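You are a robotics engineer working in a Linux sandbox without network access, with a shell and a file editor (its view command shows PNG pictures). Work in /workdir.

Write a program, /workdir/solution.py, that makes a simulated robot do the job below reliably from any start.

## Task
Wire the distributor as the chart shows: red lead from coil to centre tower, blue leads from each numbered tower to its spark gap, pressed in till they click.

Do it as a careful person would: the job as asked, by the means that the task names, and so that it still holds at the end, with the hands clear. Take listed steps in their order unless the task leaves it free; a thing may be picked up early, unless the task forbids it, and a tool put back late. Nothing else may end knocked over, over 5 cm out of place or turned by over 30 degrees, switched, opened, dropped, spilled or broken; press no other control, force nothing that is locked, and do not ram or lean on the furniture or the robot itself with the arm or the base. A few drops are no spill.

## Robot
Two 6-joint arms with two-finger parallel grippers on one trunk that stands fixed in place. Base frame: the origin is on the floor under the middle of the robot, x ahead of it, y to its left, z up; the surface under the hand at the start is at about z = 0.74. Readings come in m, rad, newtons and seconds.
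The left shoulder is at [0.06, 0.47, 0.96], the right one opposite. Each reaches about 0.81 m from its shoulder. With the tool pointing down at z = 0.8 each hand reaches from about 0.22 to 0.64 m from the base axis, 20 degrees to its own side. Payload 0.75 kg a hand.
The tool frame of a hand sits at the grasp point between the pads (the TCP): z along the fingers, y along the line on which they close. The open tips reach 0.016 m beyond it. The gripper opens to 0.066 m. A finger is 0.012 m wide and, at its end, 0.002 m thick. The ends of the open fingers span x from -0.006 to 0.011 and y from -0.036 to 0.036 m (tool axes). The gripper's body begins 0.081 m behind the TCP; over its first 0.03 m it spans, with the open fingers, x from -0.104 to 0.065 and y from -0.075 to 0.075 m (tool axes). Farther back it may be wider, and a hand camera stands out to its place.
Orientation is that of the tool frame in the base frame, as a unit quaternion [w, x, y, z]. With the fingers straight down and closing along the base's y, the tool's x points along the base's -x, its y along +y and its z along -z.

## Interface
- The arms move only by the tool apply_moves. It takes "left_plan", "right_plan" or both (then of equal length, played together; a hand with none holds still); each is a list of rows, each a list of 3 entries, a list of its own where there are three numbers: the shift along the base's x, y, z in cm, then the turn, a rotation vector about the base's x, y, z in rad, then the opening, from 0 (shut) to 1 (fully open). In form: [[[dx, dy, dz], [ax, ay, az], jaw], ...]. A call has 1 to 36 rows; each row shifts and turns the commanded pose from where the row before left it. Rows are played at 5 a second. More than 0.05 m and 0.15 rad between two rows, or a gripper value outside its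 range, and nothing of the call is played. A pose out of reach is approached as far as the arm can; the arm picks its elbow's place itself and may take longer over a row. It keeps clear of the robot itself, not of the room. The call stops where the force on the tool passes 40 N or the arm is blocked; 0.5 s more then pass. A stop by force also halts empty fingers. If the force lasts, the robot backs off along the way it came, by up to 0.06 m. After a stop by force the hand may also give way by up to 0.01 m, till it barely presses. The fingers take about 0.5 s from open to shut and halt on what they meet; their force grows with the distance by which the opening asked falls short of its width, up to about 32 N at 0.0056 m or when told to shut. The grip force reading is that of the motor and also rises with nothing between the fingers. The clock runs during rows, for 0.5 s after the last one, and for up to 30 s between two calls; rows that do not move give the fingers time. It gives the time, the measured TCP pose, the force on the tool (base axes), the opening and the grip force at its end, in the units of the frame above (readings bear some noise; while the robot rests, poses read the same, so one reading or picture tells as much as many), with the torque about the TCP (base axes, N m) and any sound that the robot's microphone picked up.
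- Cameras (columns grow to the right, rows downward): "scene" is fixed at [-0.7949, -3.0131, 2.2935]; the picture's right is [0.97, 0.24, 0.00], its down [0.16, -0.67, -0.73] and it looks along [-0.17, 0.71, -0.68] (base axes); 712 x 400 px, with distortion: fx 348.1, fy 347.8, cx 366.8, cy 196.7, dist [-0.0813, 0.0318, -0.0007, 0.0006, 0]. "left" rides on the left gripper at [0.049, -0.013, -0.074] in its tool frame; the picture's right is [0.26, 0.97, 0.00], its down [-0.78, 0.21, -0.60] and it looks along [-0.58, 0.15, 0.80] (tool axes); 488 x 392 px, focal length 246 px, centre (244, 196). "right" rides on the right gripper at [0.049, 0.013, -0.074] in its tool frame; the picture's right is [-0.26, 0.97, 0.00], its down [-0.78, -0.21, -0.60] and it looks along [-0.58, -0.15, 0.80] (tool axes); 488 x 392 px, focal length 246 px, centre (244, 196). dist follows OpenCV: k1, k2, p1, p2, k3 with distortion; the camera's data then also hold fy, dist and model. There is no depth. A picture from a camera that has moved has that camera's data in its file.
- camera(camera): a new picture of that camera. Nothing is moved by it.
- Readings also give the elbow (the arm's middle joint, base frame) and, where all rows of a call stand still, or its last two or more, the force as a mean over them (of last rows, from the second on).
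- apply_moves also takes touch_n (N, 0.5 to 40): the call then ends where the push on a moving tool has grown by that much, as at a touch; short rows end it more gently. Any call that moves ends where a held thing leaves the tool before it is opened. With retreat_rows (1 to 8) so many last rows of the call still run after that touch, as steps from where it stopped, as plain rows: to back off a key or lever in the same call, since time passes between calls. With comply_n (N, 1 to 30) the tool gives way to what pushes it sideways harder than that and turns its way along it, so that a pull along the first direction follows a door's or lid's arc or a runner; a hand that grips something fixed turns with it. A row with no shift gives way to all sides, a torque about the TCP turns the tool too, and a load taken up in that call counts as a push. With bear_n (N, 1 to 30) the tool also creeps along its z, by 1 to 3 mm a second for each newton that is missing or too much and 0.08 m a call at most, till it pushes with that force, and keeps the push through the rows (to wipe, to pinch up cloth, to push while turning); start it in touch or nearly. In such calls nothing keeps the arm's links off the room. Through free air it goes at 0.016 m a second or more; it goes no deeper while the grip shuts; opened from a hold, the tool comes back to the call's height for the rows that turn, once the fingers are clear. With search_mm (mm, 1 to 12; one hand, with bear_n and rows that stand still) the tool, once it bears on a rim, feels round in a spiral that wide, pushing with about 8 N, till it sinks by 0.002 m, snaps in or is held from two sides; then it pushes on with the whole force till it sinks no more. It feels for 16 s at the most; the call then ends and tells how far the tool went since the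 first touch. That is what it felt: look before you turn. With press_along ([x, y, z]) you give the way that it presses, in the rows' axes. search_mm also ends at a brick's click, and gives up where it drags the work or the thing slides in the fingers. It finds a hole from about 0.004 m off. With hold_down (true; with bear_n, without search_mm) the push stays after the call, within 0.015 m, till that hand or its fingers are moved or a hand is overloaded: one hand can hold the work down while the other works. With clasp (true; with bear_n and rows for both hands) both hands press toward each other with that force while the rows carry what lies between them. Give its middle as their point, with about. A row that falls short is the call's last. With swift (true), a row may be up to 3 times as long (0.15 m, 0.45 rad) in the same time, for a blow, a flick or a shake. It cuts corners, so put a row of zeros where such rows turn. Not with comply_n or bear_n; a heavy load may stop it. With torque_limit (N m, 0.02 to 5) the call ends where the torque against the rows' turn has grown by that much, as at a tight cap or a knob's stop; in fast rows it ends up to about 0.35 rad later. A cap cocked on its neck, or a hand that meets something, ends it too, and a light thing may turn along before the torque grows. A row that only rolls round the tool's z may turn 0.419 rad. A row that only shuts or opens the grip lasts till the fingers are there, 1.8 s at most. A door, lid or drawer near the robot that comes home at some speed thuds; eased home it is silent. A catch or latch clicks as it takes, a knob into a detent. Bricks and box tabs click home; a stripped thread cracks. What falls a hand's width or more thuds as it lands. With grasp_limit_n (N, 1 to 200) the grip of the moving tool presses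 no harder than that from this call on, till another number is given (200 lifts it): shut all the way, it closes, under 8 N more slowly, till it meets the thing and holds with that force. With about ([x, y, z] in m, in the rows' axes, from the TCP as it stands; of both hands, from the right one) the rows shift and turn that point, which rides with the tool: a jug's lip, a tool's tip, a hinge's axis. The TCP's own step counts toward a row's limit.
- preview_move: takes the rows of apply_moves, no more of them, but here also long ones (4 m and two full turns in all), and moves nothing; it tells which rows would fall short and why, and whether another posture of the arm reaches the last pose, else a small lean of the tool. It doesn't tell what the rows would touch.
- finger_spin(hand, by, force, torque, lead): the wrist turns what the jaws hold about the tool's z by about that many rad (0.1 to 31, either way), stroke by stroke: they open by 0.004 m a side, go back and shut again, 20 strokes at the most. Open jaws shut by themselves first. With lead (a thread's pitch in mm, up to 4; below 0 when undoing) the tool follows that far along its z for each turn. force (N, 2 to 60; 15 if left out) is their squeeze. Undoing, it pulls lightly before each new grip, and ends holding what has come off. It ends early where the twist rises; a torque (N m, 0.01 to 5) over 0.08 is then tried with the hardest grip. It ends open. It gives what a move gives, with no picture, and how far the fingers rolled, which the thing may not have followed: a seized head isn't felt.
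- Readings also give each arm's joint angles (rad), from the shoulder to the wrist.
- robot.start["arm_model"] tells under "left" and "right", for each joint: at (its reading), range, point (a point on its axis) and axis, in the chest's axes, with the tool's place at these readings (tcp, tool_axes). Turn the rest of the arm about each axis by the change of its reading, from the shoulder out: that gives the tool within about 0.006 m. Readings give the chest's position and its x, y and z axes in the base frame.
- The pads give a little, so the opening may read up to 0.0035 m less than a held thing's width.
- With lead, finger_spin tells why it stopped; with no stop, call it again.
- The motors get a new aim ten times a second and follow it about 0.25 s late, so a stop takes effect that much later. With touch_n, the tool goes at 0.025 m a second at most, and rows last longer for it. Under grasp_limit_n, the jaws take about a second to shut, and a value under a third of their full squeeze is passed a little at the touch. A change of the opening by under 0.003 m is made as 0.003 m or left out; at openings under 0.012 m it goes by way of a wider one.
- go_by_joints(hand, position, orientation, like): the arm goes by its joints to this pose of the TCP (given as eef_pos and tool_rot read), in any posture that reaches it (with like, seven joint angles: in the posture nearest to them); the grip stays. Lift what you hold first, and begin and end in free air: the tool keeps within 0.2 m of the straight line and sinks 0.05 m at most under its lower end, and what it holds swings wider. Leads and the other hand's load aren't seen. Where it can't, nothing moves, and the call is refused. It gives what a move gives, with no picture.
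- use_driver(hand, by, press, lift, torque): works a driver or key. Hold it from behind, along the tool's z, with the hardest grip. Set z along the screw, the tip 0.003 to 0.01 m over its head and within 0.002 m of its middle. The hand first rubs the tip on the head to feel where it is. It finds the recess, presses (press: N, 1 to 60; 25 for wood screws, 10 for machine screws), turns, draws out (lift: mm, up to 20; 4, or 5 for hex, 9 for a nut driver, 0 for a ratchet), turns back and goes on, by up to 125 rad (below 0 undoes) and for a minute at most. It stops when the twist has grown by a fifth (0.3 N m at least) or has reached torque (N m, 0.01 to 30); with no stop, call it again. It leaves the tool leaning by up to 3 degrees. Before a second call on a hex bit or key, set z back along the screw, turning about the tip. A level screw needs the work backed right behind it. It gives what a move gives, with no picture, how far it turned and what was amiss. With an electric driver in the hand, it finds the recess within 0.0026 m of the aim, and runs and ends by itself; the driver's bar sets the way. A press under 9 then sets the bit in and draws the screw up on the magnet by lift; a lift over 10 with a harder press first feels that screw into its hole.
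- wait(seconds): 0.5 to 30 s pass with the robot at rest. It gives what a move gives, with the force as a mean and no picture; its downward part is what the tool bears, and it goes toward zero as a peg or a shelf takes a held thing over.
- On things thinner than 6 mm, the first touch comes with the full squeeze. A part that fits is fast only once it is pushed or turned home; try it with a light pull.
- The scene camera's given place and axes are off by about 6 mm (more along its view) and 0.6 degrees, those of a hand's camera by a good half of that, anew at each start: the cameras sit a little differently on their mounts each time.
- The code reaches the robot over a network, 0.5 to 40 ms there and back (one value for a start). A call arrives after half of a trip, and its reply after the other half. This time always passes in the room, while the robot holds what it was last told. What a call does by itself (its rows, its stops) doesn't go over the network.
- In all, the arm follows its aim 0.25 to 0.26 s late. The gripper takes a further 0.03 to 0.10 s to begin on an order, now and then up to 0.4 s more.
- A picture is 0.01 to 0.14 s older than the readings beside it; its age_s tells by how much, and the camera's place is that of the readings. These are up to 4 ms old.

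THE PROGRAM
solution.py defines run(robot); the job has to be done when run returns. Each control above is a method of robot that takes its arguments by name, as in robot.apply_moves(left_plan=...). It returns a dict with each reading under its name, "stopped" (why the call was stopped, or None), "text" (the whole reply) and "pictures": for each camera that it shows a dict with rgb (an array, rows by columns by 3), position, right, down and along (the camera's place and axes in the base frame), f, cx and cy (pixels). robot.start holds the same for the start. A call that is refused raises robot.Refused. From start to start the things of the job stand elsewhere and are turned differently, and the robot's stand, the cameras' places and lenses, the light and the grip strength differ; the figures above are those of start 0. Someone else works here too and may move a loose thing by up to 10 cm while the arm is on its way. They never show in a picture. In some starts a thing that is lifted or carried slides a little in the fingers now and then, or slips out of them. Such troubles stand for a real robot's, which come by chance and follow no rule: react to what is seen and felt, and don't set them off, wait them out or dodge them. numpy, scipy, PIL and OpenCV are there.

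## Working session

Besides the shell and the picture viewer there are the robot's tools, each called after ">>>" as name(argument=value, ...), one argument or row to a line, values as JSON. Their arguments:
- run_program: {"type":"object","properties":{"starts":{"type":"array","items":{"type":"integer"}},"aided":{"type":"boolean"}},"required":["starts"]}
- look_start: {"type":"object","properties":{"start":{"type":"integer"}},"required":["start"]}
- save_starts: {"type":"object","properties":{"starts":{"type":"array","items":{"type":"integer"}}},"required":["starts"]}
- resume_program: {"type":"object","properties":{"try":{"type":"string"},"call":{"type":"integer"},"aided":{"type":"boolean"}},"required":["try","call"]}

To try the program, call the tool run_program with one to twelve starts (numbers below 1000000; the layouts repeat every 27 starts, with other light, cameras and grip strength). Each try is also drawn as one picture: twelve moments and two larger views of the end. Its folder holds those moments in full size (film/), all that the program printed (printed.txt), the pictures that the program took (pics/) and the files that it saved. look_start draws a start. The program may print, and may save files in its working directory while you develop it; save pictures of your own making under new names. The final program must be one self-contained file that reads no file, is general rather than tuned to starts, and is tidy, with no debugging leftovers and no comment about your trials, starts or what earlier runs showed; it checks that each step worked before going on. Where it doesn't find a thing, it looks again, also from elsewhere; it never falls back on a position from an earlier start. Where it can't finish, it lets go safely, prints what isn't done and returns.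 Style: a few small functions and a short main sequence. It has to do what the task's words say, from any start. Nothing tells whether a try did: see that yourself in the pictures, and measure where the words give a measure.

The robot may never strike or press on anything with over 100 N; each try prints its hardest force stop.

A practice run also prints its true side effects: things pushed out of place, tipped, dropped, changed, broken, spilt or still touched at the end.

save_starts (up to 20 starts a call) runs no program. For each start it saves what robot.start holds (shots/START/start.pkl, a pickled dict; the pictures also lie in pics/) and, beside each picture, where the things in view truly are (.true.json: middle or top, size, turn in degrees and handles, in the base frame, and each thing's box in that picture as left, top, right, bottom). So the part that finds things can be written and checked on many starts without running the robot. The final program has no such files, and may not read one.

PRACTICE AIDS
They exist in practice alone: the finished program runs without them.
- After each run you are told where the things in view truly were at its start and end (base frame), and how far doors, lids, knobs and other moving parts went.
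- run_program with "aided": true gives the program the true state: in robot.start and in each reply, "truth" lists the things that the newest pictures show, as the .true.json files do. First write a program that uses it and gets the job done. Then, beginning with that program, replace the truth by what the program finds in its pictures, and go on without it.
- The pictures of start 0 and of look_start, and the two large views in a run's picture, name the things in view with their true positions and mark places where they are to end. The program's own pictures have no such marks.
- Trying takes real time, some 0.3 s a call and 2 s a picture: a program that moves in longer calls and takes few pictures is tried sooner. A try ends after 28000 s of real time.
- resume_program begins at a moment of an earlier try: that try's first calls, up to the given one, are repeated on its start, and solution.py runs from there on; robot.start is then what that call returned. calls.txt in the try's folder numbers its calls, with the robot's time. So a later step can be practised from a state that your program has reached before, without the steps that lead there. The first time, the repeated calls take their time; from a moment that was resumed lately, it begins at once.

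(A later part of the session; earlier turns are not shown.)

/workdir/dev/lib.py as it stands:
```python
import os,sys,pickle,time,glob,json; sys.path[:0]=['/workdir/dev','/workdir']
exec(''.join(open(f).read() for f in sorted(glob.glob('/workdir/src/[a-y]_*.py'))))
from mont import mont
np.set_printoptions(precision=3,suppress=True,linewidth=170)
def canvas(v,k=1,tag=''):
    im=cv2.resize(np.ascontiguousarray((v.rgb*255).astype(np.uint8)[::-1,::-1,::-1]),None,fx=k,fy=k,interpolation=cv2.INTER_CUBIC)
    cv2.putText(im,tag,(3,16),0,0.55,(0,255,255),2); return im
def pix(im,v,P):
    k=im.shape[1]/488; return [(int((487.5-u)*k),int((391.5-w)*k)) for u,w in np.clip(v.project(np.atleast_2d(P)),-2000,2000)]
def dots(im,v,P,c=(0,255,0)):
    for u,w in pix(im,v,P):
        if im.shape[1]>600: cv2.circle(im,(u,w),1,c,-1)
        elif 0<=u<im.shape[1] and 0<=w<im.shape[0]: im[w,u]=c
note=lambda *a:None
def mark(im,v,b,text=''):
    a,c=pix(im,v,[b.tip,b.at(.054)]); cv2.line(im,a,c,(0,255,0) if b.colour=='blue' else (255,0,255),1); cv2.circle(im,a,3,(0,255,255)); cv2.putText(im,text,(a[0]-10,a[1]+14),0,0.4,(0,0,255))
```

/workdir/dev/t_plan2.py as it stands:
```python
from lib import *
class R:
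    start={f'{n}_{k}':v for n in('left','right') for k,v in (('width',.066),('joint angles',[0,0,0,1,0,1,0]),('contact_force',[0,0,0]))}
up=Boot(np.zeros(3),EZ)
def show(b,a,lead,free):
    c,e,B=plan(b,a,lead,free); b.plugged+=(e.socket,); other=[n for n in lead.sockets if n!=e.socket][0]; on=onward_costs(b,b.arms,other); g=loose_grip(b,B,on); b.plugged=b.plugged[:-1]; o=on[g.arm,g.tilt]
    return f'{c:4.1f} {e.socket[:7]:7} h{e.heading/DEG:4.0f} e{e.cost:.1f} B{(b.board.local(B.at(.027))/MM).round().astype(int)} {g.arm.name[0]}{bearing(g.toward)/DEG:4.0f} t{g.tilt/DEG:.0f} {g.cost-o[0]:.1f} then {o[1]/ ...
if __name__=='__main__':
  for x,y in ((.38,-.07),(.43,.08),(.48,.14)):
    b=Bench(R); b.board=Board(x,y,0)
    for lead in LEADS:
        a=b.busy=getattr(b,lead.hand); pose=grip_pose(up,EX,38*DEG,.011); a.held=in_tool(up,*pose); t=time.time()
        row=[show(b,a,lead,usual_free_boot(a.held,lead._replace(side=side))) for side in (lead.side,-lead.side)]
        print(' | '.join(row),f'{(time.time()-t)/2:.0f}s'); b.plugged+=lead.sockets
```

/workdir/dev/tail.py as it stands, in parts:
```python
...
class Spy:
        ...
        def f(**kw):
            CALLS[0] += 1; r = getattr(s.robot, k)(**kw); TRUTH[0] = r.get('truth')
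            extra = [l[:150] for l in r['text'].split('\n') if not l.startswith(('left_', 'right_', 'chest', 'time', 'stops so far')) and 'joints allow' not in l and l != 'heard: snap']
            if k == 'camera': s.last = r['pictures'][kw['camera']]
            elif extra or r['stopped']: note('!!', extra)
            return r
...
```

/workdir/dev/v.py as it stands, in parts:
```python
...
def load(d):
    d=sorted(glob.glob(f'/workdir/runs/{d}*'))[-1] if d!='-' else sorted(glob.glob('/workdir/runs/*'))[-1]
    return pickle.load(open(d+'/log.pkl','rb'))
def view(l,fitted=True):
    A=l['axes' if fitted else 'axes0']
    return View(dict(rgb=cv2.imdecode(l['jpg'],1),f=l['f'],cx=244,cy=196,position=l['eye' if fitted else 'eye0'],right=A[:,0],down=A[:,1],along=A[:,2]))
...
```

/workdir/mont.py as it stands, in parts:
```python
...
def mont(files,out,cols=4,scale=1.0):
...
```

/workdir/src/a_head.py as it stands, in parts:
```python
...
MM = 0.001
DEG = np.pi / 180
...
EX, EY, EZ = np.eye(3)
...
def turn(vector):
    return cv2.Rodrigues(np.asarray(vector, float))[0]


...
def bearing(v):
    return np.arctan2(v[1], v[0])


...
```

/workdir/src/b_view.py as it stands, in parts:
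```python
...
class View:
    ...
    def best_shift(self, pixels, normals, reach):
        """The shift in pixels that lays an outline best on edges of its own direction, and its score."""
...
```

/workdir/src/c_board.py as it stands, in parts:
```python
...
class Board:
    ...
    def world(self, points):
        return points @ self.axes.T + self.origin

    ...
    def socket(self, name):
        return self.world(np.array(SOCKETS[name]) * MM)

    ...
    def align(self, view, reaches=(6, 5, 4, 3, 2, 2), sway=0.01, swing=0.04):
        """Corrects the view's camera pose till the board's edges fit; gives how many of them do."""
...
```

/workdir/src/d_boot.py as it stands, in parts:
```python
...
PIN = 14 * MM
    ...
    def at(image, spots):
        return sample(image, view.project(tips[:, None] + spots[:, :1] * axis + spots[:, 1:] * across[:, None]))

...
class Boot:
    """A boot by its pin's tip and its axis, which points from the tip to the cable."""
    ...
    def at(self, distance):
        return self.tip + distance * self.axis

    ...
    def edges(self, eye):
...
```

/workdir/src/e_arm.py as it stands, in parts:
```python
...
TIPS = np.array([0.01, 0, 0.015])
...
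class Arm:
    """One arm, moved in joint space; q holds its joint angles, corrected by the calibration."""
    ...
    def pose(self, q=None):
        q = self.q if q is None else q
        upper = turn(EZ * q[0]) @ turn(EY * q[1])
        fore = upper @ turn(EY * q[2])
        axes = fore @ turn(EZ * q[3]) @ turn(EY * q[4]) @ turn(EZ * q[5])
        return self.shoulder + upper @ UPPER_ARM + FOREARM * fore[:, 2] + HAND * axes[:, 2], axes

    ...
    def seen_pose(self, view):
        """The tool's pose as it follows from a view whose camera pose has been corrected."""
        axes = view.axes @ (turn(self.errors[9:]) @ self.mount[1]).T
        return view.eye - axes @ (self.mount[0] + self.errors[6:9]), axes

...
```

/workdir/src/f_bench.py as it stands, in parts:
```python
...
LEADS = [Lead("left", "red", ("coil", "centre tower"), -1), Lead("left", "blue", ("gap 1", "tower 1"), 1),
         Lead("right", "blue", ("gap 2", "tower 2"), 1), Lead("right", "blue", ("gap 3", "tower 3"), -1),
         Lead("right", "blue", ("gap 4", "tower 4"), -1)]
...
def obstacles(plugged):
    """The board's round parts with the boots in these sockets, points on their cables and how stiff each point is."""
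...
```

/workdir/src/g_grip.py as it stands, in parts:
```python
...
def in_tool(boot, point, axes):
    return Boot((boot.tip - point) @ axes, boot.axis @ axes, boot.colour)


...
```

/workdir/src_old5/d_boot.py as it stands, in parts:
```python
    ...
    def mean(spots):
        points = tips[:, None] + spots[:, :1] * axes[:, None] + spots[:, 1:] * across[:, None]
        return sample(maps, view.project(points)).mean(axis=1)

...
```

View /workdir/pics/a.png

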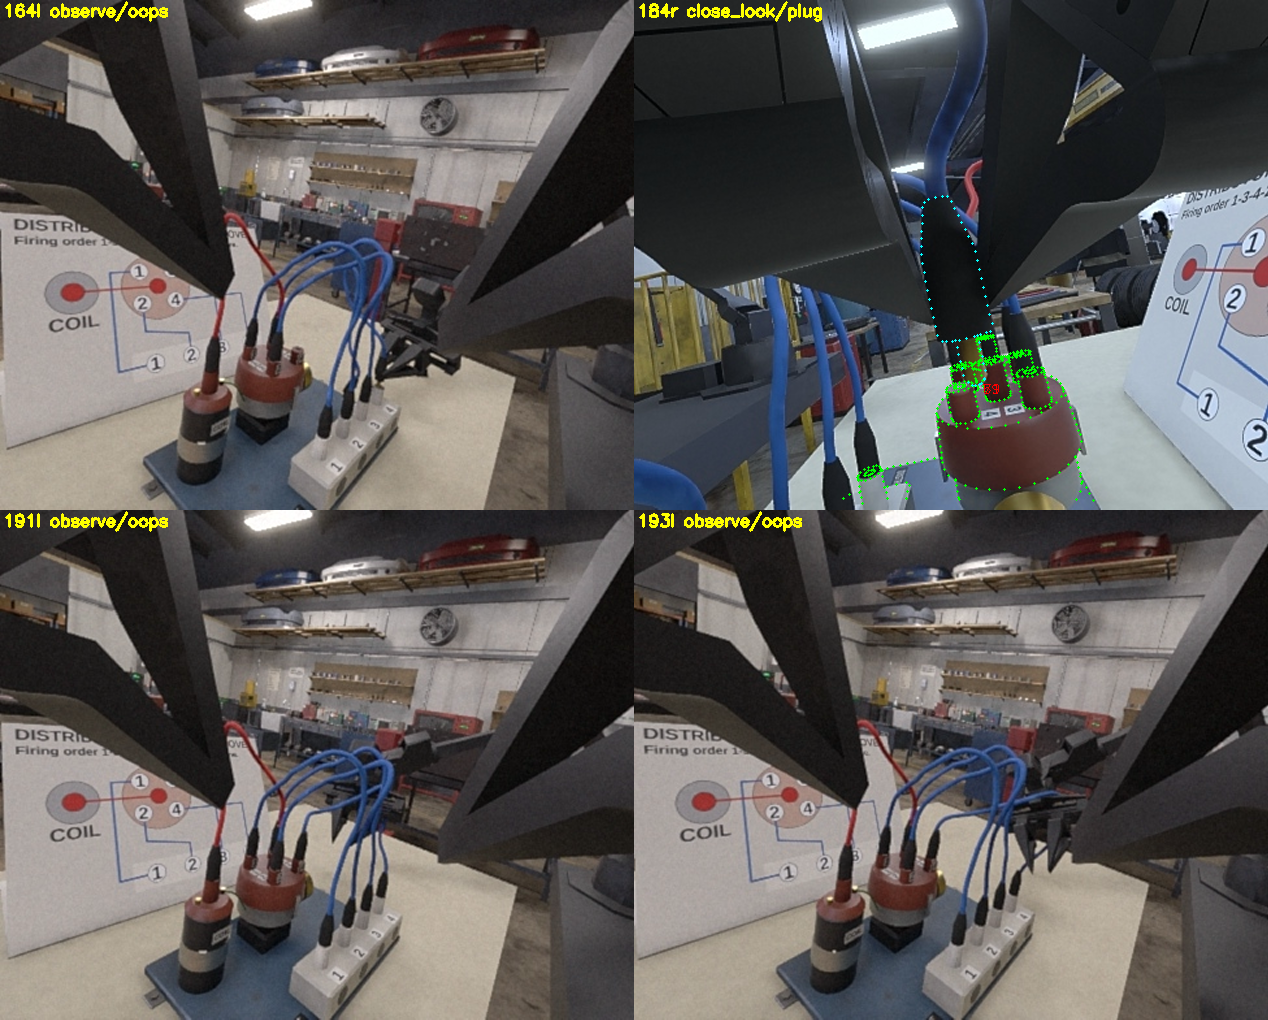

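```bash
cd /workdir && cat > dev/z.py <<'EOF'
# usage: z.py RUN idx,idx x0 y0 x1 y1 k cols   (coordinates in the upright picture)
from v import *
log=load(sys.argv[1]); x0,y0,x1,y1,k=map(int,sys.argv[3:8]); ims=[]
for i in map(int,sys.argv[2].split(',')):
    im=canvas(view(log[i]),k)[y0*k:y1*k,x0*k:x1*k].copy(); cv2.putText(im,str(i),(3,16),0,.55,(0,255,255),2); ims.append(im)
mont(ims,'/workdir/pics/a.png',int(sys.argv[8]),1)
EOF
python dev/z.py 025_start12 191,192,193 170 140 400 330 2 3; grep -E "^c6[7-9]|^c7" runs/025_start12/notes.txt | cut -c1-170 | head -40
```

```text
c67 p19   off [-0.8  0.3 -1.5] [0.9 0.4] 241 0.61
c69 p20   off [ 0.4  0.  -4.1] [1.3 0.3] 227 0.61
c78 p20   press 4/6 5/1 6/2 8/3 13/4 12/7* 15/5*
c79 p21   off [  0.4  -0.3 -14.4] [ 0.2 -0.2] 202 0.44
c677 p189   press 5/3 5/3 10/6 9/4 13/7 15/4 16/7* 21/3*
c678 p190   off [  0.   -0.6 -14.2] [0.  0.3] 99 0.71
c683 p190 hooked 0.08 [ 5.6 11.2 -5.6]
c684 p190 hooked 0.06 [ 8.2 14.5 -8.4]
c685 p190 hooked 0.04 [ 21.7  12.1 -11.9]
c686 p190 !! (stopped in row 3 (right hand): the arm was blocked; the commanded pose is now the measured one)
c686 p190 OOPS the right arm did not get through its move (stopped in row 3 second_end/withdraw/go/move/follow/command
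c688 p191 observed
c693 p191 hooked 0 [ 5.6 14.3 -7.8]
c694 p191 hooked 0 [ 19.8  23.6 -14.3]
c695 p191 !! (stopped in row 3 (right hand): the arm was blocked; the commanded pose is now the measured one)
c698 p191 hooked 0 [ 15.1  27.6 -12.1]
c699 p191 !! (stopped in row 4 (right hand): the force on the tool passed its limit at 40 N (the readings are from after the stop); the commanded pose is now the me)
c702 p191 !! (stopped in row 3 (right hand): the force on the tool passed its limit at 40 N (the readings are from after the stop); the commanded pose is now the me)
c703 p191 !! (stopped in row 6 (right hand): the force on the tool passed its limit at 44 N (the readings are from after the stop); the commanded pose is now the me)
c703 p191 OOPS the right arm did not get through its move (stopped in row 6 park/travel/follow/command
c705 p192 observed
c710 p192 !! (stopped in row 3 (right hand): the force on the tool passed its limit at 40 N (the readings are from after the stop); the commanded pose is now the me)
c713 p192 !! (stopped in row 3 (right hand): the force on the tool passed its limit at 44 N (the readings are from after the stop); the commanded pose is now the me)
c716 p192 !! (stopped in row 2 (right hand): the force on the tool passed its limit at 44 N (the readings are from after the stop); the commanded pose is now the me)
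c717 p192 !! (stopped in row 5 (right hand): the force on the tool passed its limit at 42 N (the readings are from after the stop); the commanded pose is now the me)
c717 p192 OOPS the right arm did not get through its move (stopped in row 5 park/travel/follow/command
c719 p193 observed
c724 p193 !! (stopped in row 3 (right hand): the force on the tool passed its limit at 44 N (the readings are from after the stop); the commanded pose is now the me)
c727 p193 !! (stopped in row 3 (right hand): the force on the tool passed its limit at 43 N (the readings are from after the stop); the commanded pose is now the me)
c730 p193 !! (stopped in row 3 (right hand): the force on the tool passed its limit at 44 N (the readings are from after the stop); the commanded pose is now the me)
```

View /workdir/pics/a.png

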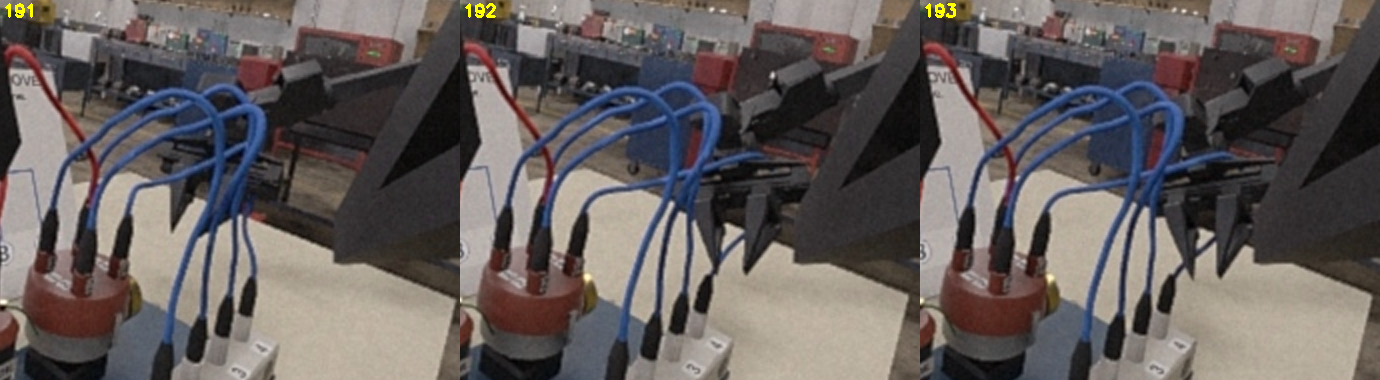

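```bash
cd /workdir && cat > dev/t_arc.py <<'EOF'
from v import *
ims=[]
for run,i,pl in (('025_start12',164,sum((l.sockets for l in LEADS[:4]),())),('025_start17',82,sum((l.sockets for l in LEADS[:2]),())+('gap 2',))):
    l=load(run)[i]; v=view(l); b=Board(*l['board']); _,px,n=b.edges(v); (du,dv),_=v.best_shift(px,n,20); v.axes=v.axes@turn(np.array([dv,-du,0])/v.f); b.align(v)
    im=canvas(v,3); dots(im,v,b.world(obstacles(pl)[1])); ims.append(im[130*3:340*3,120*3:340*3])
mont(ims,'/workdir/pics/a.png',2,1)
EOF
python dev/t_arc.py
```

```text
(no output)
```

View /workdir/pics/a.png

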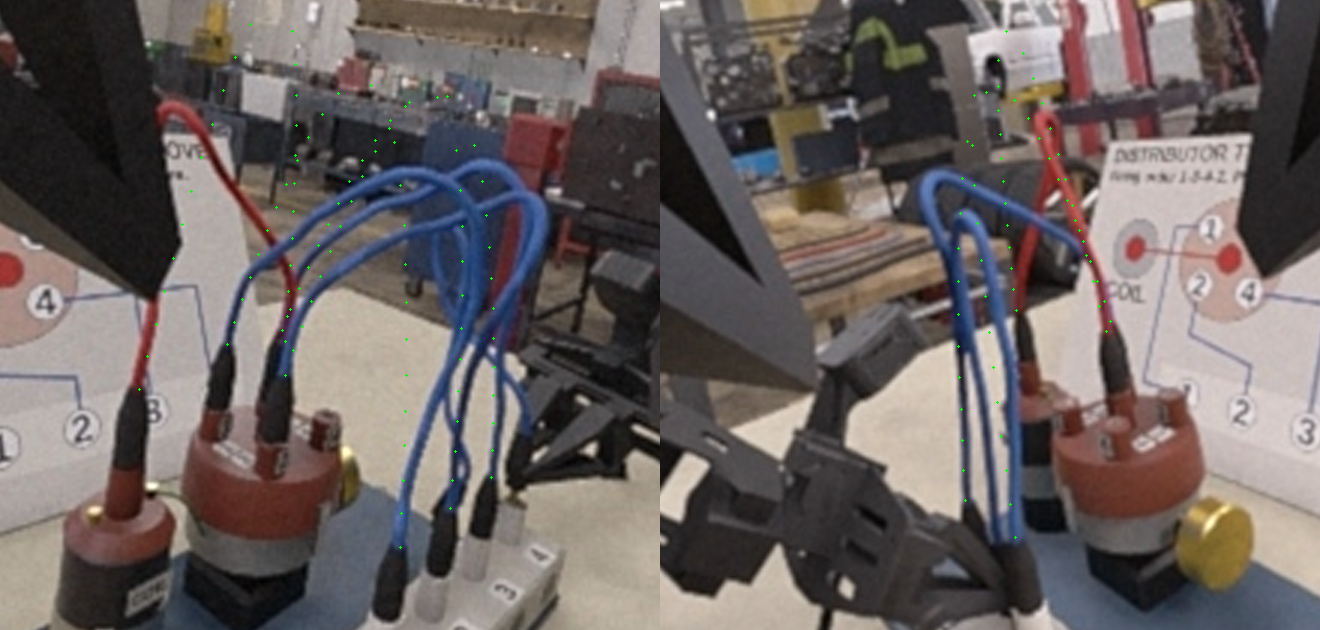

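```bash
cd /workdir && python dev/v.py 025_start17 63,66,68,69,70,71 3 1; grep -E "^c2[4-6]" runs/025_start17/notes.txt | cut -c1-330 | tail -12
```

```text
c245 p66 ((blue [ 0.301 -0.251] 19 0.00 1.00 0.11) (blue [ 0.287 -0.209] 19 0.00 -1.00 0.11) (blue [ 0.274 -0.467] -20 0.00 1.00 0.52) (blue [ 0.29  -0.419] -20 0.00 -1.00 0.52) (blue [ 0.272 -0.303] -2 0.06 -1.00 0.03) (blue [ 0.27  -0.346] -2 0.01 1.00 0.03))
c245 p66 chosen [ 0.301 -0.251  0.747] 38
c254 p69 held [ 0.6 -3.5 12.8] [-0.784  0.013 -0.62 ] 15.30
c260 p70 seen ((1.68 0.85) (1.65 0.95) (1.63 0.94) (1.22 0.57) (1.36 0.88)) pairs ()
c262 p71 seen ((1.65 0.89) (1.69 0.94) (1.66 0.92) (1.33 0.88) (0.97 0.53)) pairs (2.84 1.64 1.64)
c262 p71 free [-11.   7. -36.] [-0.16  0.22  0.96] True
c263 p71 plan gap 2 -8 cost 10.68 [-73. -16. 108.] [-0.12  0.24  0.96]
c267 p71   slack [3. 9. 9. 4. 2. 2.] [-3. 18.  7.  4. -2. -0.]
c268 p72 entry gap 2 cost 0.00 h -8 w -8
```

View /workdir/pics/a.png

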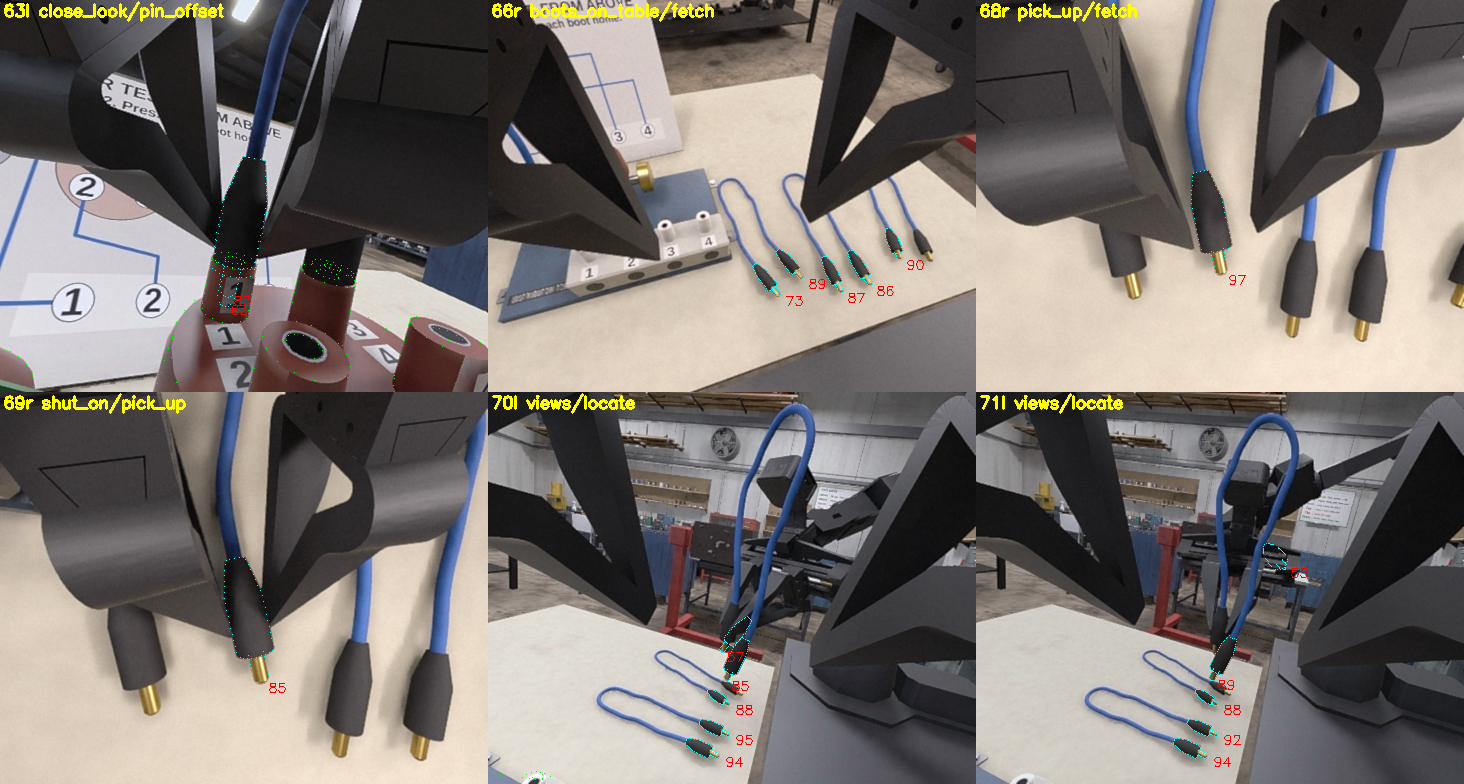

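```bash
cd /workdir && awk '/^c490 /,/^c564 /' runs/025_start12/notes.txt | cut -c1-70 | sed 's/  */ /g' | head -14; echo; awk '/^c338 /,/^c453 /' runs/025_start17/notes.txt | cut -c1-110 | sed 's/  */ /g' | tail -22; python dev/v.py 025_start12 131,134,140 3 1; cp pics/a.png pics/b.png; python dev/v.py 025_start17 91,110,119 3 1; python -c "
import cv2,numpy as np
cv2.imwrite('pics/a.png',np.vstack([cv2.imread('pics/b.png'),cv2.imread('pics/a.png')]))"
```

```text
c490 p130 entry gap 4 cost 0.00 h 76 w 76
c493 p130 force [-2.3 -2.2 1.2]
c494 p131 off [-1.2 -0.4 6.9] [-0.7 0.6] 137 0.70
c496 p132 off [ 1.7 -2.6 4.5] [-1.1 1.1] 119 0.76
c498 p133 off [ 1.6 -2.2 5.4] [0.2 0.4] 113 0.70
c500 p134 off [-1.5 1.7 1.9] [ 0.4 -0.2] 117 0.79
c502 p135 off [-0.5 7.5 4.3] [0.2 0.2] 87 0.73
c504 p136 off [ 2.4 -6.1 2.8] [0.7 0.5] 120 0.73
c505 p136 lowered
c506 p137 off [ 1.3 -5.9 1.2] [1.1 0.7] 144 0.76
c508 p138 off [-0.9 -2.6 0.3] [ 2.1 -0.3] 84 0.68
c510 p139 off [ 2.8 3.7 -0.2] [ 1.1 -0. ] 80 0.68
c512 p140 off [ 3.2 3.7 -0.2] [0.5 0.1] 82 0.66
c514 p141 off [-1.9 1.9 -0.5] [0.6 0.2] 91 0.62

c374 p105 off [1.1 1.1 4.1] [ 1.7 -1. ] 121 0.61
c375 p105 lowered
c376 p106 off [0.5 1.7 2.8] [ 1.7 -1.3] 125 0.57
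c378 p107 off [1.4 0.3 0.2] [ 1.9 -1.5] 118 0.60
c380 p108 off [ 1.6 -0.1 0.2] [ 1.9 -1.7] 123 0.56
c382 p109 off [1.2 0.2 0.3] [ 2. -1.7] 120 0.60
c384 p110 off [0.8 0.5 0.2] [ 2.1 -1.8] 125 0.61
c386 p111 off [1.1 0. 0.2] [ 2.2 -2. ] 122 0.61
c388 p112 off [ 1.3 -0.6 0.3] [ 1.8 -1.8] 124 0.57
c392 p113 off [-2.2 4.1 -0.6] [ 2. -2.2] 133 0.57
c394 p114 off [ 4.7 13.1 3.5] [0.2 0.8] 125 0.46
c396 p115 off [ 1. -1.1 4. ] [-1.2 0.7] 121 0.58
c397 p115 lowered
c398 p116 off [-2. -0. -7.2] [0.1 0.9] 135 0.47
c419 p116 press 4/0 8/1 12/1 15/2 21/4 27/5 29/7 32/8 32/6 37/1 36/7 37/2 34/4 36/3 35/1 35/2 35/5 36/3 38/2
c420 p117 off [ 0.4 7.5 -13. ] [-1.4 -1.6] 105 0.40
c429 p117 !! (stopped in row 3 (left hand): the force on the tool passed its limit at 43 N (the readings are f
c430 p117 press 7/3 10/5 18/6 18/7 23/6 30/1 36/7
c431 p118 off [ 9.6 16.6 -10.3] [-2.9 1. ] 114 0.29
c451 p118 !! (stopped in row 3 (left hand): the force on the tool passed its limit at 40 N (the readings are f
c452 p118 press 4/2 5/4 8/4 12/4 16/5 18/3 21/6 26/4 27/8 31/3 35/3 36/2 33/0 37/1 35/9 35/9 33/4 38/7
c453 p119 off [ 17.4 20.5 -11.5] [-1.4 2. ] 113 0.37
```

View /workdir/pics/a.png

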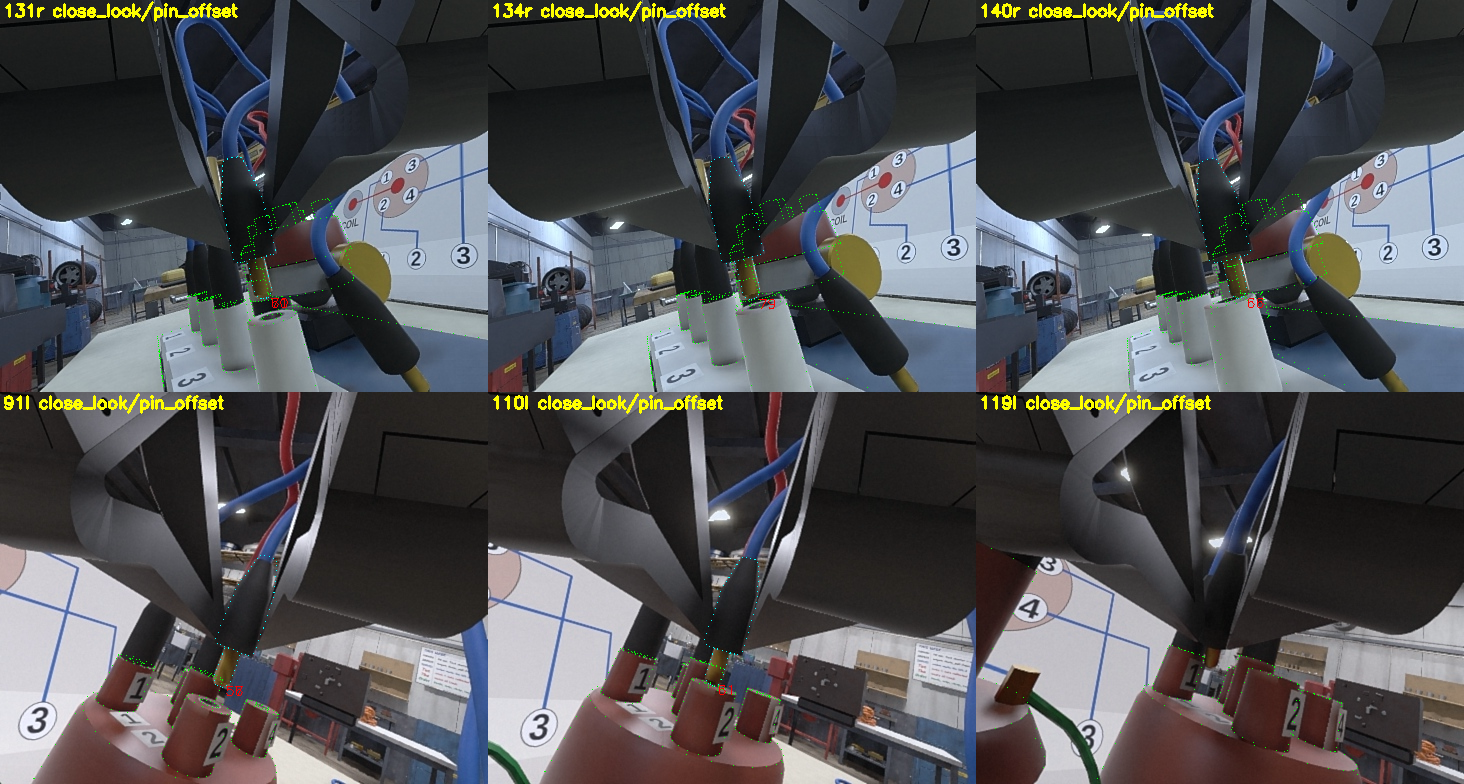

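```bash
cd /workdir && cat > dev/t_off.py <<'EOF'
from v import *
from t_plan2 import R
log=load(sys.argv[1]); a,b=map(int,sys.argv[2].split('-')); name=sys.argv[3]
for i in range(a,b+1):
    l=log[i]; arm=Arm(R,l['arm']); arm.errors,arm.mount,arm.reading=l['errors'],l['mount'],l['reading']; v=view(l); B=Board(*l['board'])
    if not l['fits']: continue
    tip,axis,ag=max(l['fits'],key=lambda f:f[2]); p,A=arm.seen_pose(v); h=in_tool(Boot(tip,axis),p,A); H=turn(EZ*bearing(A[:,2]-A[:,0]))
    print(i,'fk',((arm.pose()[0]-B.socket(name))@H/MM).round(1),'corr',((p-arm.pose()[0])@H/MM).round(1),'held',((h.tip@A.T)@H/MM).round(1),'tilt',round(np.arcsin(-h.axis[2])/DEG),'off',((tip-B.socket(name))@H/MM).round(1))
EOF
python dev/t_off.py 025_start12 130-146 "gap 4"; python dev/t_off.py 025_start17 103-116 "tower 2";  grep -E "chosen|held" runs/025_start12/notes.txt | tail -5
```

```text
130 fk [-139.1   -4.6   87.4] corr [ 1.5  2.6 -1.9] held [  8.6  -0.8 -31.7] tilt 21 off [-129.    -2.8   53.9]
131 fk [-9.9 -0.1 39.9] corr [ 0.2  2.3 -1.5] held [  9.   -1.1 -31.5] tilt 21 off [-0.7  1.1  6.9]
132 fk [-8.9 -2.8 37.1] corr [-1.7  1.9 -1. ] held [  8.5  -1.3 -31.6] tilt 21 off [-2.1 -2.3  4.5]
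133 fk [-9.3 -4.1 37.9] corr [-1.4  2.6 -1.1] held [  9.1  -0.6 -31.4] tilt 20 off [-1.7 -2.   5.4]
134 fk [-6.4 -0.1 36.8] corr [-1.   2.3 -3.4] held [  8.8  -0.3 -31.5] tilt 21 off [1.3 1.8 1.9]
135 fk [-7.9 -4.2 38.2] corr [ 5.9  7.1 -2.6] held [  9.2  -0.6 -31.3] tilt 20 off [7.2 2.3 4.3]
136 fk [-11.8  -5.8  35. ] corr [-2.4  2.3 -0.8] held [  8.8  -0.3 -31.4] tilt 20 off [-5.3 -3.8  2.8]
137 fk [-12.7  -5.   32.5] corr [-1.2  2.3  0. ] held [  8.6  -0.  -31.4] tilt 20 off [-5.3 -2.8  1.2]
138 fk [-9.9 -6.3 32.8] corr [-2.4  5.6 -1.2] held [  9.6   0.8 -31.2] tilt 20 off [-2.8  0.1  0.3]
139 fk [-6.6 -6.6 32.5] corr [ 0.4  4.8 -1.4] held [ 10.6   0.1 -31.3] tilt 20 off [ 4.3 -1.8 -0.2]
140 fk [-6.8 -6.6 32.5] corr [ 0.6  4.6 -1.4] held [ 10.6  -0.3 -31.3] tilt 20 off [ 4.4 -2.2 -0.2]
141 fk [-9.5 -4.9 32.5] corr [ 0.4  7.5 -1.8] held [ 10.5  -0.3 -31.2] tilt 20 off [ 1.4  2.3 -0.5]
142 fk [-9.8 -3.7 31.7] corr [ 0.6  3.5 -0.9] held [ 10.3  -0.1 -31.3] tilt 20 off [ 1.1 -0.2 -0.5]
143 fk [-10.6  -4.5  31.9] corr [ 2.8  7.5 -1.4] held [ 10.4  -0.  -31.3] tilt 20 off [ 2.6  3.  -0.9]
144 fk [-9.9 -4.  32.9] corr [ 0.8  5.7 -1.5] held [ 10.2   0.3 -31.3] tilt 20 off [1.1 1.9 0. ]
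145 fk [-10.5  -2.4  33.4] corr [-0.   2.5 -0.9] held [ 10.5  -0.5 -31.2] tilt 20 off [-0.1 -0.4  1.4]
146 fk [-10.   -3.2  36.1] corr [-0.4  3.  -2. ] held [ 10.9  -0.6 -31. ] tilt 19 off [ 0.5 -0.9  3.2]
103 fk [-15.7   4.6  31.4] corr [ 0.1 -1.  -2.9] held [ 15.   -1.4 -27.4] tilt 18 off [-0.5  2.3  1.1]
104 fk [-15.3   4.6  34. ] corr [ 0.2 -1.  -3.2] held [ 14.7  -1.4 -27.4] tilt 18 off [-0.4  2.3  3.4]
105 fk [-15.3   4.3  33.7] corr [ 0.4 -1.3 -2.2] held [ 14.5  -1.4 -27.3] tilt 17 off [-0.4  1.5  4.1]
106 fk [-15.2   4.2  32.1] corr [ 0.2 -1.5 -1.8] held [ 13.9  -1.4 -27.5] tilt 17 off [-1.2  1.3  2.8]
107 fk [-14.1   3.9  29.8] corr [ 0.1 -1.  -2.3] held [ 14.3  -1.5 -27.3] tilt 17 off [0.4 1.4 0.2]
108 fk [-13.5   4.4  30.2] corr [ 0.1 -1.7 -2.8] held [ 14.2  -1.4 -27.3] tilt 17 off [0.9 1.3 0.2]
109 fk [-13.7   3.4  29.6] corr [-0.1 -0.9 -2.1] held [ 14.2  -1.4 -27.2] tilt 17 off [0.4 1.1 0.3]
110 fk [-14.    4.2  29.5] corr [ 0.1 -1.8 -2. ] held [ 13.9  -1.4 -27.3] tilt 16 off [-0.1  1.   0.2]
111 fk [-13.3   4.5  30.4] corr [-0.1 -2.1 -2.9] held [ 13.9  -1.5 -27.3] tilt 16 off [0.5 0.9 0.2]
112 fk [-13.    4.1  29.9] corr [-0.2 -1.9 -2.5] held [ 14.3  -1.3 -27.2] tilt 16 off [1.2 0.9 0.3]
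113 fk [-16.7   2.9  29.5] corr [ 0.3 -1.4 -2.4] held [ 11.8  -1.4 -27.8] tilt 17 off [-4.7  0.1 -0.6]
114 fk [-21.5  13.5  33.5] corr [-0.3 -1.6 -2.8] held [ 13.   -1.1 -27.2] tilt 17 off [-8.8 10.8  3.5]
115 fk [-11.5   1.9  33.6] corr [ 0.3 -1.  -2.2] held [ 12.7  -0.6 -27.3] tilt 17 off [1.5 0.3 4. ]
116 fk [-12.6   0.8  22.9] corr [ 0.3 -1.1 -2.4] held [ 11.3  -1.5 -27.6] tilt 17 off [-1.  -1.8 -7.2]
c465 p124 chosen [ 0.32  -0.126  0.746] 22
c476 p127 held [-0.6 -0.4  9.7] [-0.929 -0.027 -0.369] 15.20
c587 p167 chosen [ 0.288 -0.195  0.749] 38
c598 p170 held [ 0.8 -0.3 12.5] [-0.783  0.014 -0.622] 15.60
c651 p183 held [ 0.1 -0.4  7.1] [-0.865 -0.009 -0.502] 15.20
```

```bash
cd /workdir && python dev/z.py 025_start17 112,113,115,116,117,118 150 130 350 340 2 3
```

```text
(no output)
```

View /workdir/pics/a.png

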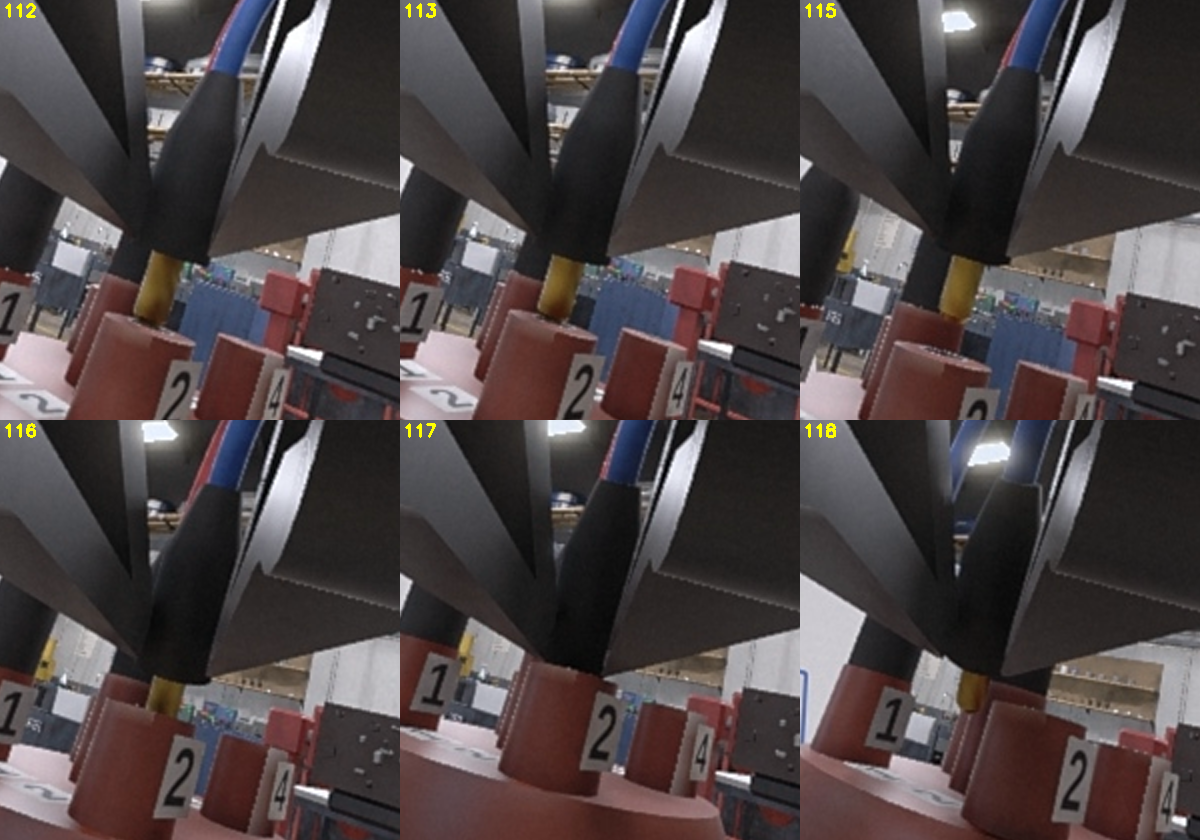

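```bash
cd /workdir && cat > dev/t_mask.py <<'EOF'
from v import *
from t_plan2 import R
import collections
def fit(l,mask,arm):
    v=view(l,False); B=Board(*l['board']); p,A=arm.pose()
    if mask:
        old=B.edges
        def edges(view):
            P,px,n=old(view); d=(P-v0)@A; k=d[:,0]>-mask*d[:,2]; return P[k],px[k],n[k]
        v0=v.eye.copy(); B.edges=edges
    P,px,n=B.edges(v); (du,dv),_=v.best_shift(px,n,12); dist=np.median((P-v.eye)@v.axes[:,2]); v.eye=v.eye-v.axes@np.array([du,dv,0])*dist/v.f
    ag=B.align(v,(5,4,3,2,2),.002,.008); H=turn(EZ*bearing(A[:,2]-A[:,0]))
    return (arm.seen_pose(v)[0]-p)@H/MM,ag
tot=collections.defaultdict(list); margins=[]
for run in ('025_start12','025_start17','024_start12'):
    log=load(run); groups=[[]]
    for i,l in enumerate(log):
        if l['tag']=='close_look/pin_offset': groups[-1].append(i)
        elif groups[-1]: groups.append([])
    for g in groups:
        if len(g)<3: continue
        row=[]
        for mask in (0,.45):
            C=[]
            for i in g[:14]:
                l=log[i]; arm=Arm(R,l['arm']); arm.errors,arm.mount,arm.reading=l['errors'],l['mount'],l['reading']; c,ag=fit(l,mask,arm); C.append([*c,ag])
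            C=np.array(C); row.append(f'{C[:,:3].std(0).round(1)} {C[:,3].min():.0f}'); tot[mask].append(C[:,:3].std(0))
        m=[]
        for i in (g[0],g[-1]):
            l=log[i]; arm.reading=l['reading']; tip,axis,ag=max(l['fits'],key=lambda f:f[2]); h=in_tool(Boot(tip,axis),*arm.seen_pose(view(l))); m+=[(TIPS-h.at(PIN))@h.axis/MM,np.arcsin(-h.axis[2])/DEG]
        print(run[2:],g[0],len(g),*row,'margin/tilt',np.round(m).astype(int))
print({k:np.mean(v,0) for k,v in tot.items()})
EOF
python dev/t_mask.py
```

```text
5_start12 18 4 [0.  0.2 0.4] 200 [0.  0.2 0.4] 192 margin/tilt [ 4 38  4 38]
5_start12 29 10 [0.3 0.4 0.5] 137 [0.3 0.4 0.5] 132 margin/tilt [ 1 39  1 41]
5_start12 49 4 [0.2 0.3 0.4] 173 [0.2 0.2 0.3] 82 margin/tilt [ 3 39  3 39]
5_start12 60 10 [0.2 0.4 0.4] 55 [0.2 0.4 0.4] 55 margin/tilt [ 2 38  2 39]
5_start12 79 5 [0.1 0.2 0.2] 211 [0.1 0.2 0.2] 199 margin/tilt [ 6 38  6 38]
5_start12 91 4 [0.3 0.3 0.4] 122 [0.1 0.4 0.5] 72 margin/tilt [ 1 38  1 38]
5_start12 104 7 [0.5 0.4 0.7] 70 [0.7 0.1 0.8] 59 margin/tilt [ 3 38  3 38]
5_start12 118 4 [0.4 0.7 0.6] 107 [0.4 0.7 0.6] 86 margin/tilt [ 2 37  2 37]
5_start12 131 33 [2.2 2.  0.8] 84 [1.8 1.6 0.6] 81 margin/tilt [ 3 21  3 20]
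5_start12 175 3 [0.3 0.5 0.1] 72 [1.3 0.3 0.7] 44 margin/tilt [ 6 39  6 39]
5_start12 185 6 [0.3 0.3 0.3] 78 [0.3 0.3 0.3] 78 margin/tilt [ 2 30  2 30]
5_start17 19 3 [0.  0.1 0.1] 237 [0.  0.1 0.2] 200 margin/tilt [ 6 38  6 39]
5_start17 29 8 [0.2 0.3 0.2] 111 [0.2 0.3 0.2] 111 margin/tilt [ 2 38  2 36]
5_start17 46 4 [0.3 0.2 0.4] 182 [0.2 0.2 0.5] 108 margin/tilt [ 4 38  4 38]
5_start17 57 7 [0.3 0.5 0.3] 39 [0.3 0.5 0.3] 39 margin/tilt [ 1 38  1 39]
5_start17 73 4 [0.3 0.2 0.4] 164 [0.4 0.2 0.4] 135 margin/tilt [ 6 39  6 39]
5_start17 90 30 [0.2 0.3 0.4] 115 [0.2 0.3 0.4] 115 margin/tilt [-1 20 -1 19]
5_start17 141 5 [0.8 0.4 0.5] 71 [0.5 0.1 0.4] 58 margin/tilt [ 6 39  6 40]
5_start17 153 8 [0.2 0.5 0.4] 100 [0.2 0.5 0.4] 76 margin/tilt [ 0 37  0 37]
5_start17 170 5 [0.6 0.1 0.8] 86 [0.4 0.2 1.4] 45 margin/tilt [ 4 39  4 39]
5_start17 182 6 [0.5 0.2 0.4] 92 [0.5 0.2 0.4] 85 margin/tilt [ 2 30  2 30]
4_start12 18 6 [0.3 0.4 0.3] 217 [0.3 0.4 0.3] 214 margin/tilt [ 3 38  3 38]
4_start12 69 7 [0.2 0.4 0.3] 83 [0.2 0.4 0.3] 83 margin/tilt [ 6 38  6 39]
4_start12 83 19 [0.6 0.4 0.7] 78 [0.6 0.4 0.8] 79 margin/tilt [ 2 30  2 32]
4_start12 119 8 [0.5 0.8 0.6] 99 [0.4 0.3 0.6] 103 margin/tilt [ 5 20  5 21]
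4_start12 134 27 [0.2 0.4 0.4] 130 [0.2 0.4 0.4] 130 margin/tilt [ 3 38  3 38]
4_start12 179 4 [0.2 0.1 0.6] 62 [0.2 0.  0.6] 62 margin/tilt [ 2 38  2 38]
4_start12 190 4 [0.3 0.2 0.2] 110 [0.3 0.2 0.3] 101 margin/tilt [ 3 38  3 38]
4_start12 211 5 [0.8 0.1 1. ] 135 [0.5 0.2 0.6] 84 margin/tilt [ 5 38  5 38]
4_start12 223 6 [0.4 0.1 0.5] 99 [0.4 0.1 0.5] 94 margin/tilt [ 2 30  1 29]
{0: array([0.396, 0.384, 0.437]), 0.45: array([0.376, 0.341, 0.476])}
```

```bash
cd /workdir && grep -E "p(13[3-9]|14[0-9]|15[0-9]|160) " runs/024_start12/notes.txt | sed 's/  */ /g; s/\[ /[/g; s/ \]/]/g' | cut -d' ' -f2-7 | cut -c1-40 | paste -sd'|' ; python dev/z.py 024_start12 139,140,142,144,146,158 170 170 330 330 2 6
```

```text
p133 entry tower 2 cost 0.85|p133 force [-4.2 -5.9 1.2]|p134 off [0.7 0.2 8.6] [-0.5|p135 off [1.7 1. 6.3] [-0.1|p136 off [1.3 0.8 6.3] [0.2|p136 lowered|p137 off [2.6 -3. -0.] [1.1|p138 off [3.5 -1.6 -0.2] [0.9|p139 off [3.3 -1.6 -0.1] [0.4|p140 off [3. -1.5 -0.1] [0.6|p141 off [2.7 -1.3 -0.1] [0.3|p142 off [-1.7 0.3 -0.5] [0.6|p143 off [-0.8 0.8 -0.9] [0.5|p144 off [0. -1.1 2.7] [0.8|p145 off [-0.1 -0.1 3.6] [0.2|p145 lowered|p146 off [0.9 -1.3 -1.2] [1.3|p147 off [0.7 -0.4 -1.7] [1.3|p148 off [0.7 -0.4 -1.7] [1.3|p149 off [0.5 -0. -1.5] [1.1|p150 off [0.3 0.1 -1.7] [1.6|p151 off [0.2 0.2 -1.8] [1.6|p152 off [0.2 0.2 -1.9] [1.7|p153 off [-0. -0.5 4.1] [1.8|p154 off [-0.6 -0.7 5.2] [-0.|p155 off [-0.1 0.8 4.3] [-0.3|p155 lowered|p156 off [3.2 -0.8 -0.1] [-0.4|p157 off [3.2 -0.8 -0.1] [-0.5|p158 off [0.7 -1.1 -1.8] [-0.3|p159 off [0.1 -0.5 -3.3] [0.3|p159 press 8/4 13/2 16/1 20/6|p160 off [-0.1 -0.5 -14.1] [0.3|p160 ===== 3 5 1001.00
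```

View /workdir/pics/a.png

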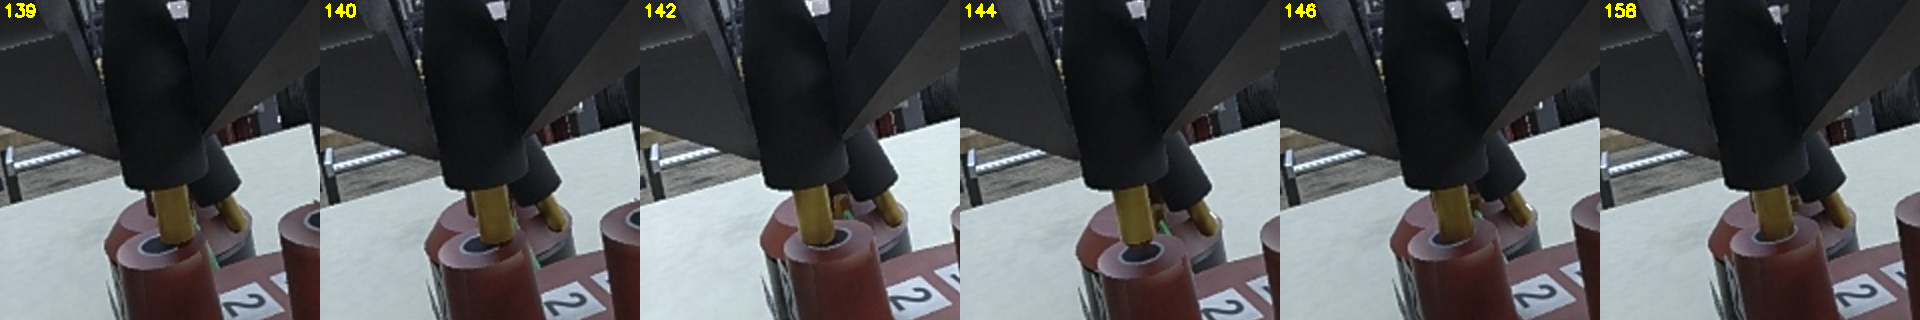

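```bash
cd /workdir && python - <<'EOF'
import pickle,numpy as np,glob,json
L=pickle.load(open('dev/layouts.pkl','rb')); print([type(x) for x in L[0]], len(L[0]))
f=sorted(glob.glob('shots/17/pics/*.true.json')); print(f); 
for g in f:
    d=json.load(open(g)); d=d if isinstance(d,list) else d.get('things',d)
    print([(t['name'][:9],t['centre'],t['size'],t['yaw']) for t in d if 'ignition' in t['name']][:3])
print(len(glob.glob('shots/*')))
EOF
```

```text
[<class 'numpy.ndarray'>, <class 'dict'>, <class 'list'>] 3
['shots/17/pics/000_left.true.json', 'shots/17/pics/000_right.true.json', 'shots/17/pics/000_scene.true.json']Traceback (most recent call last):
  File "<stdin>", line 6, in <module>
KeyError: 'size'
```

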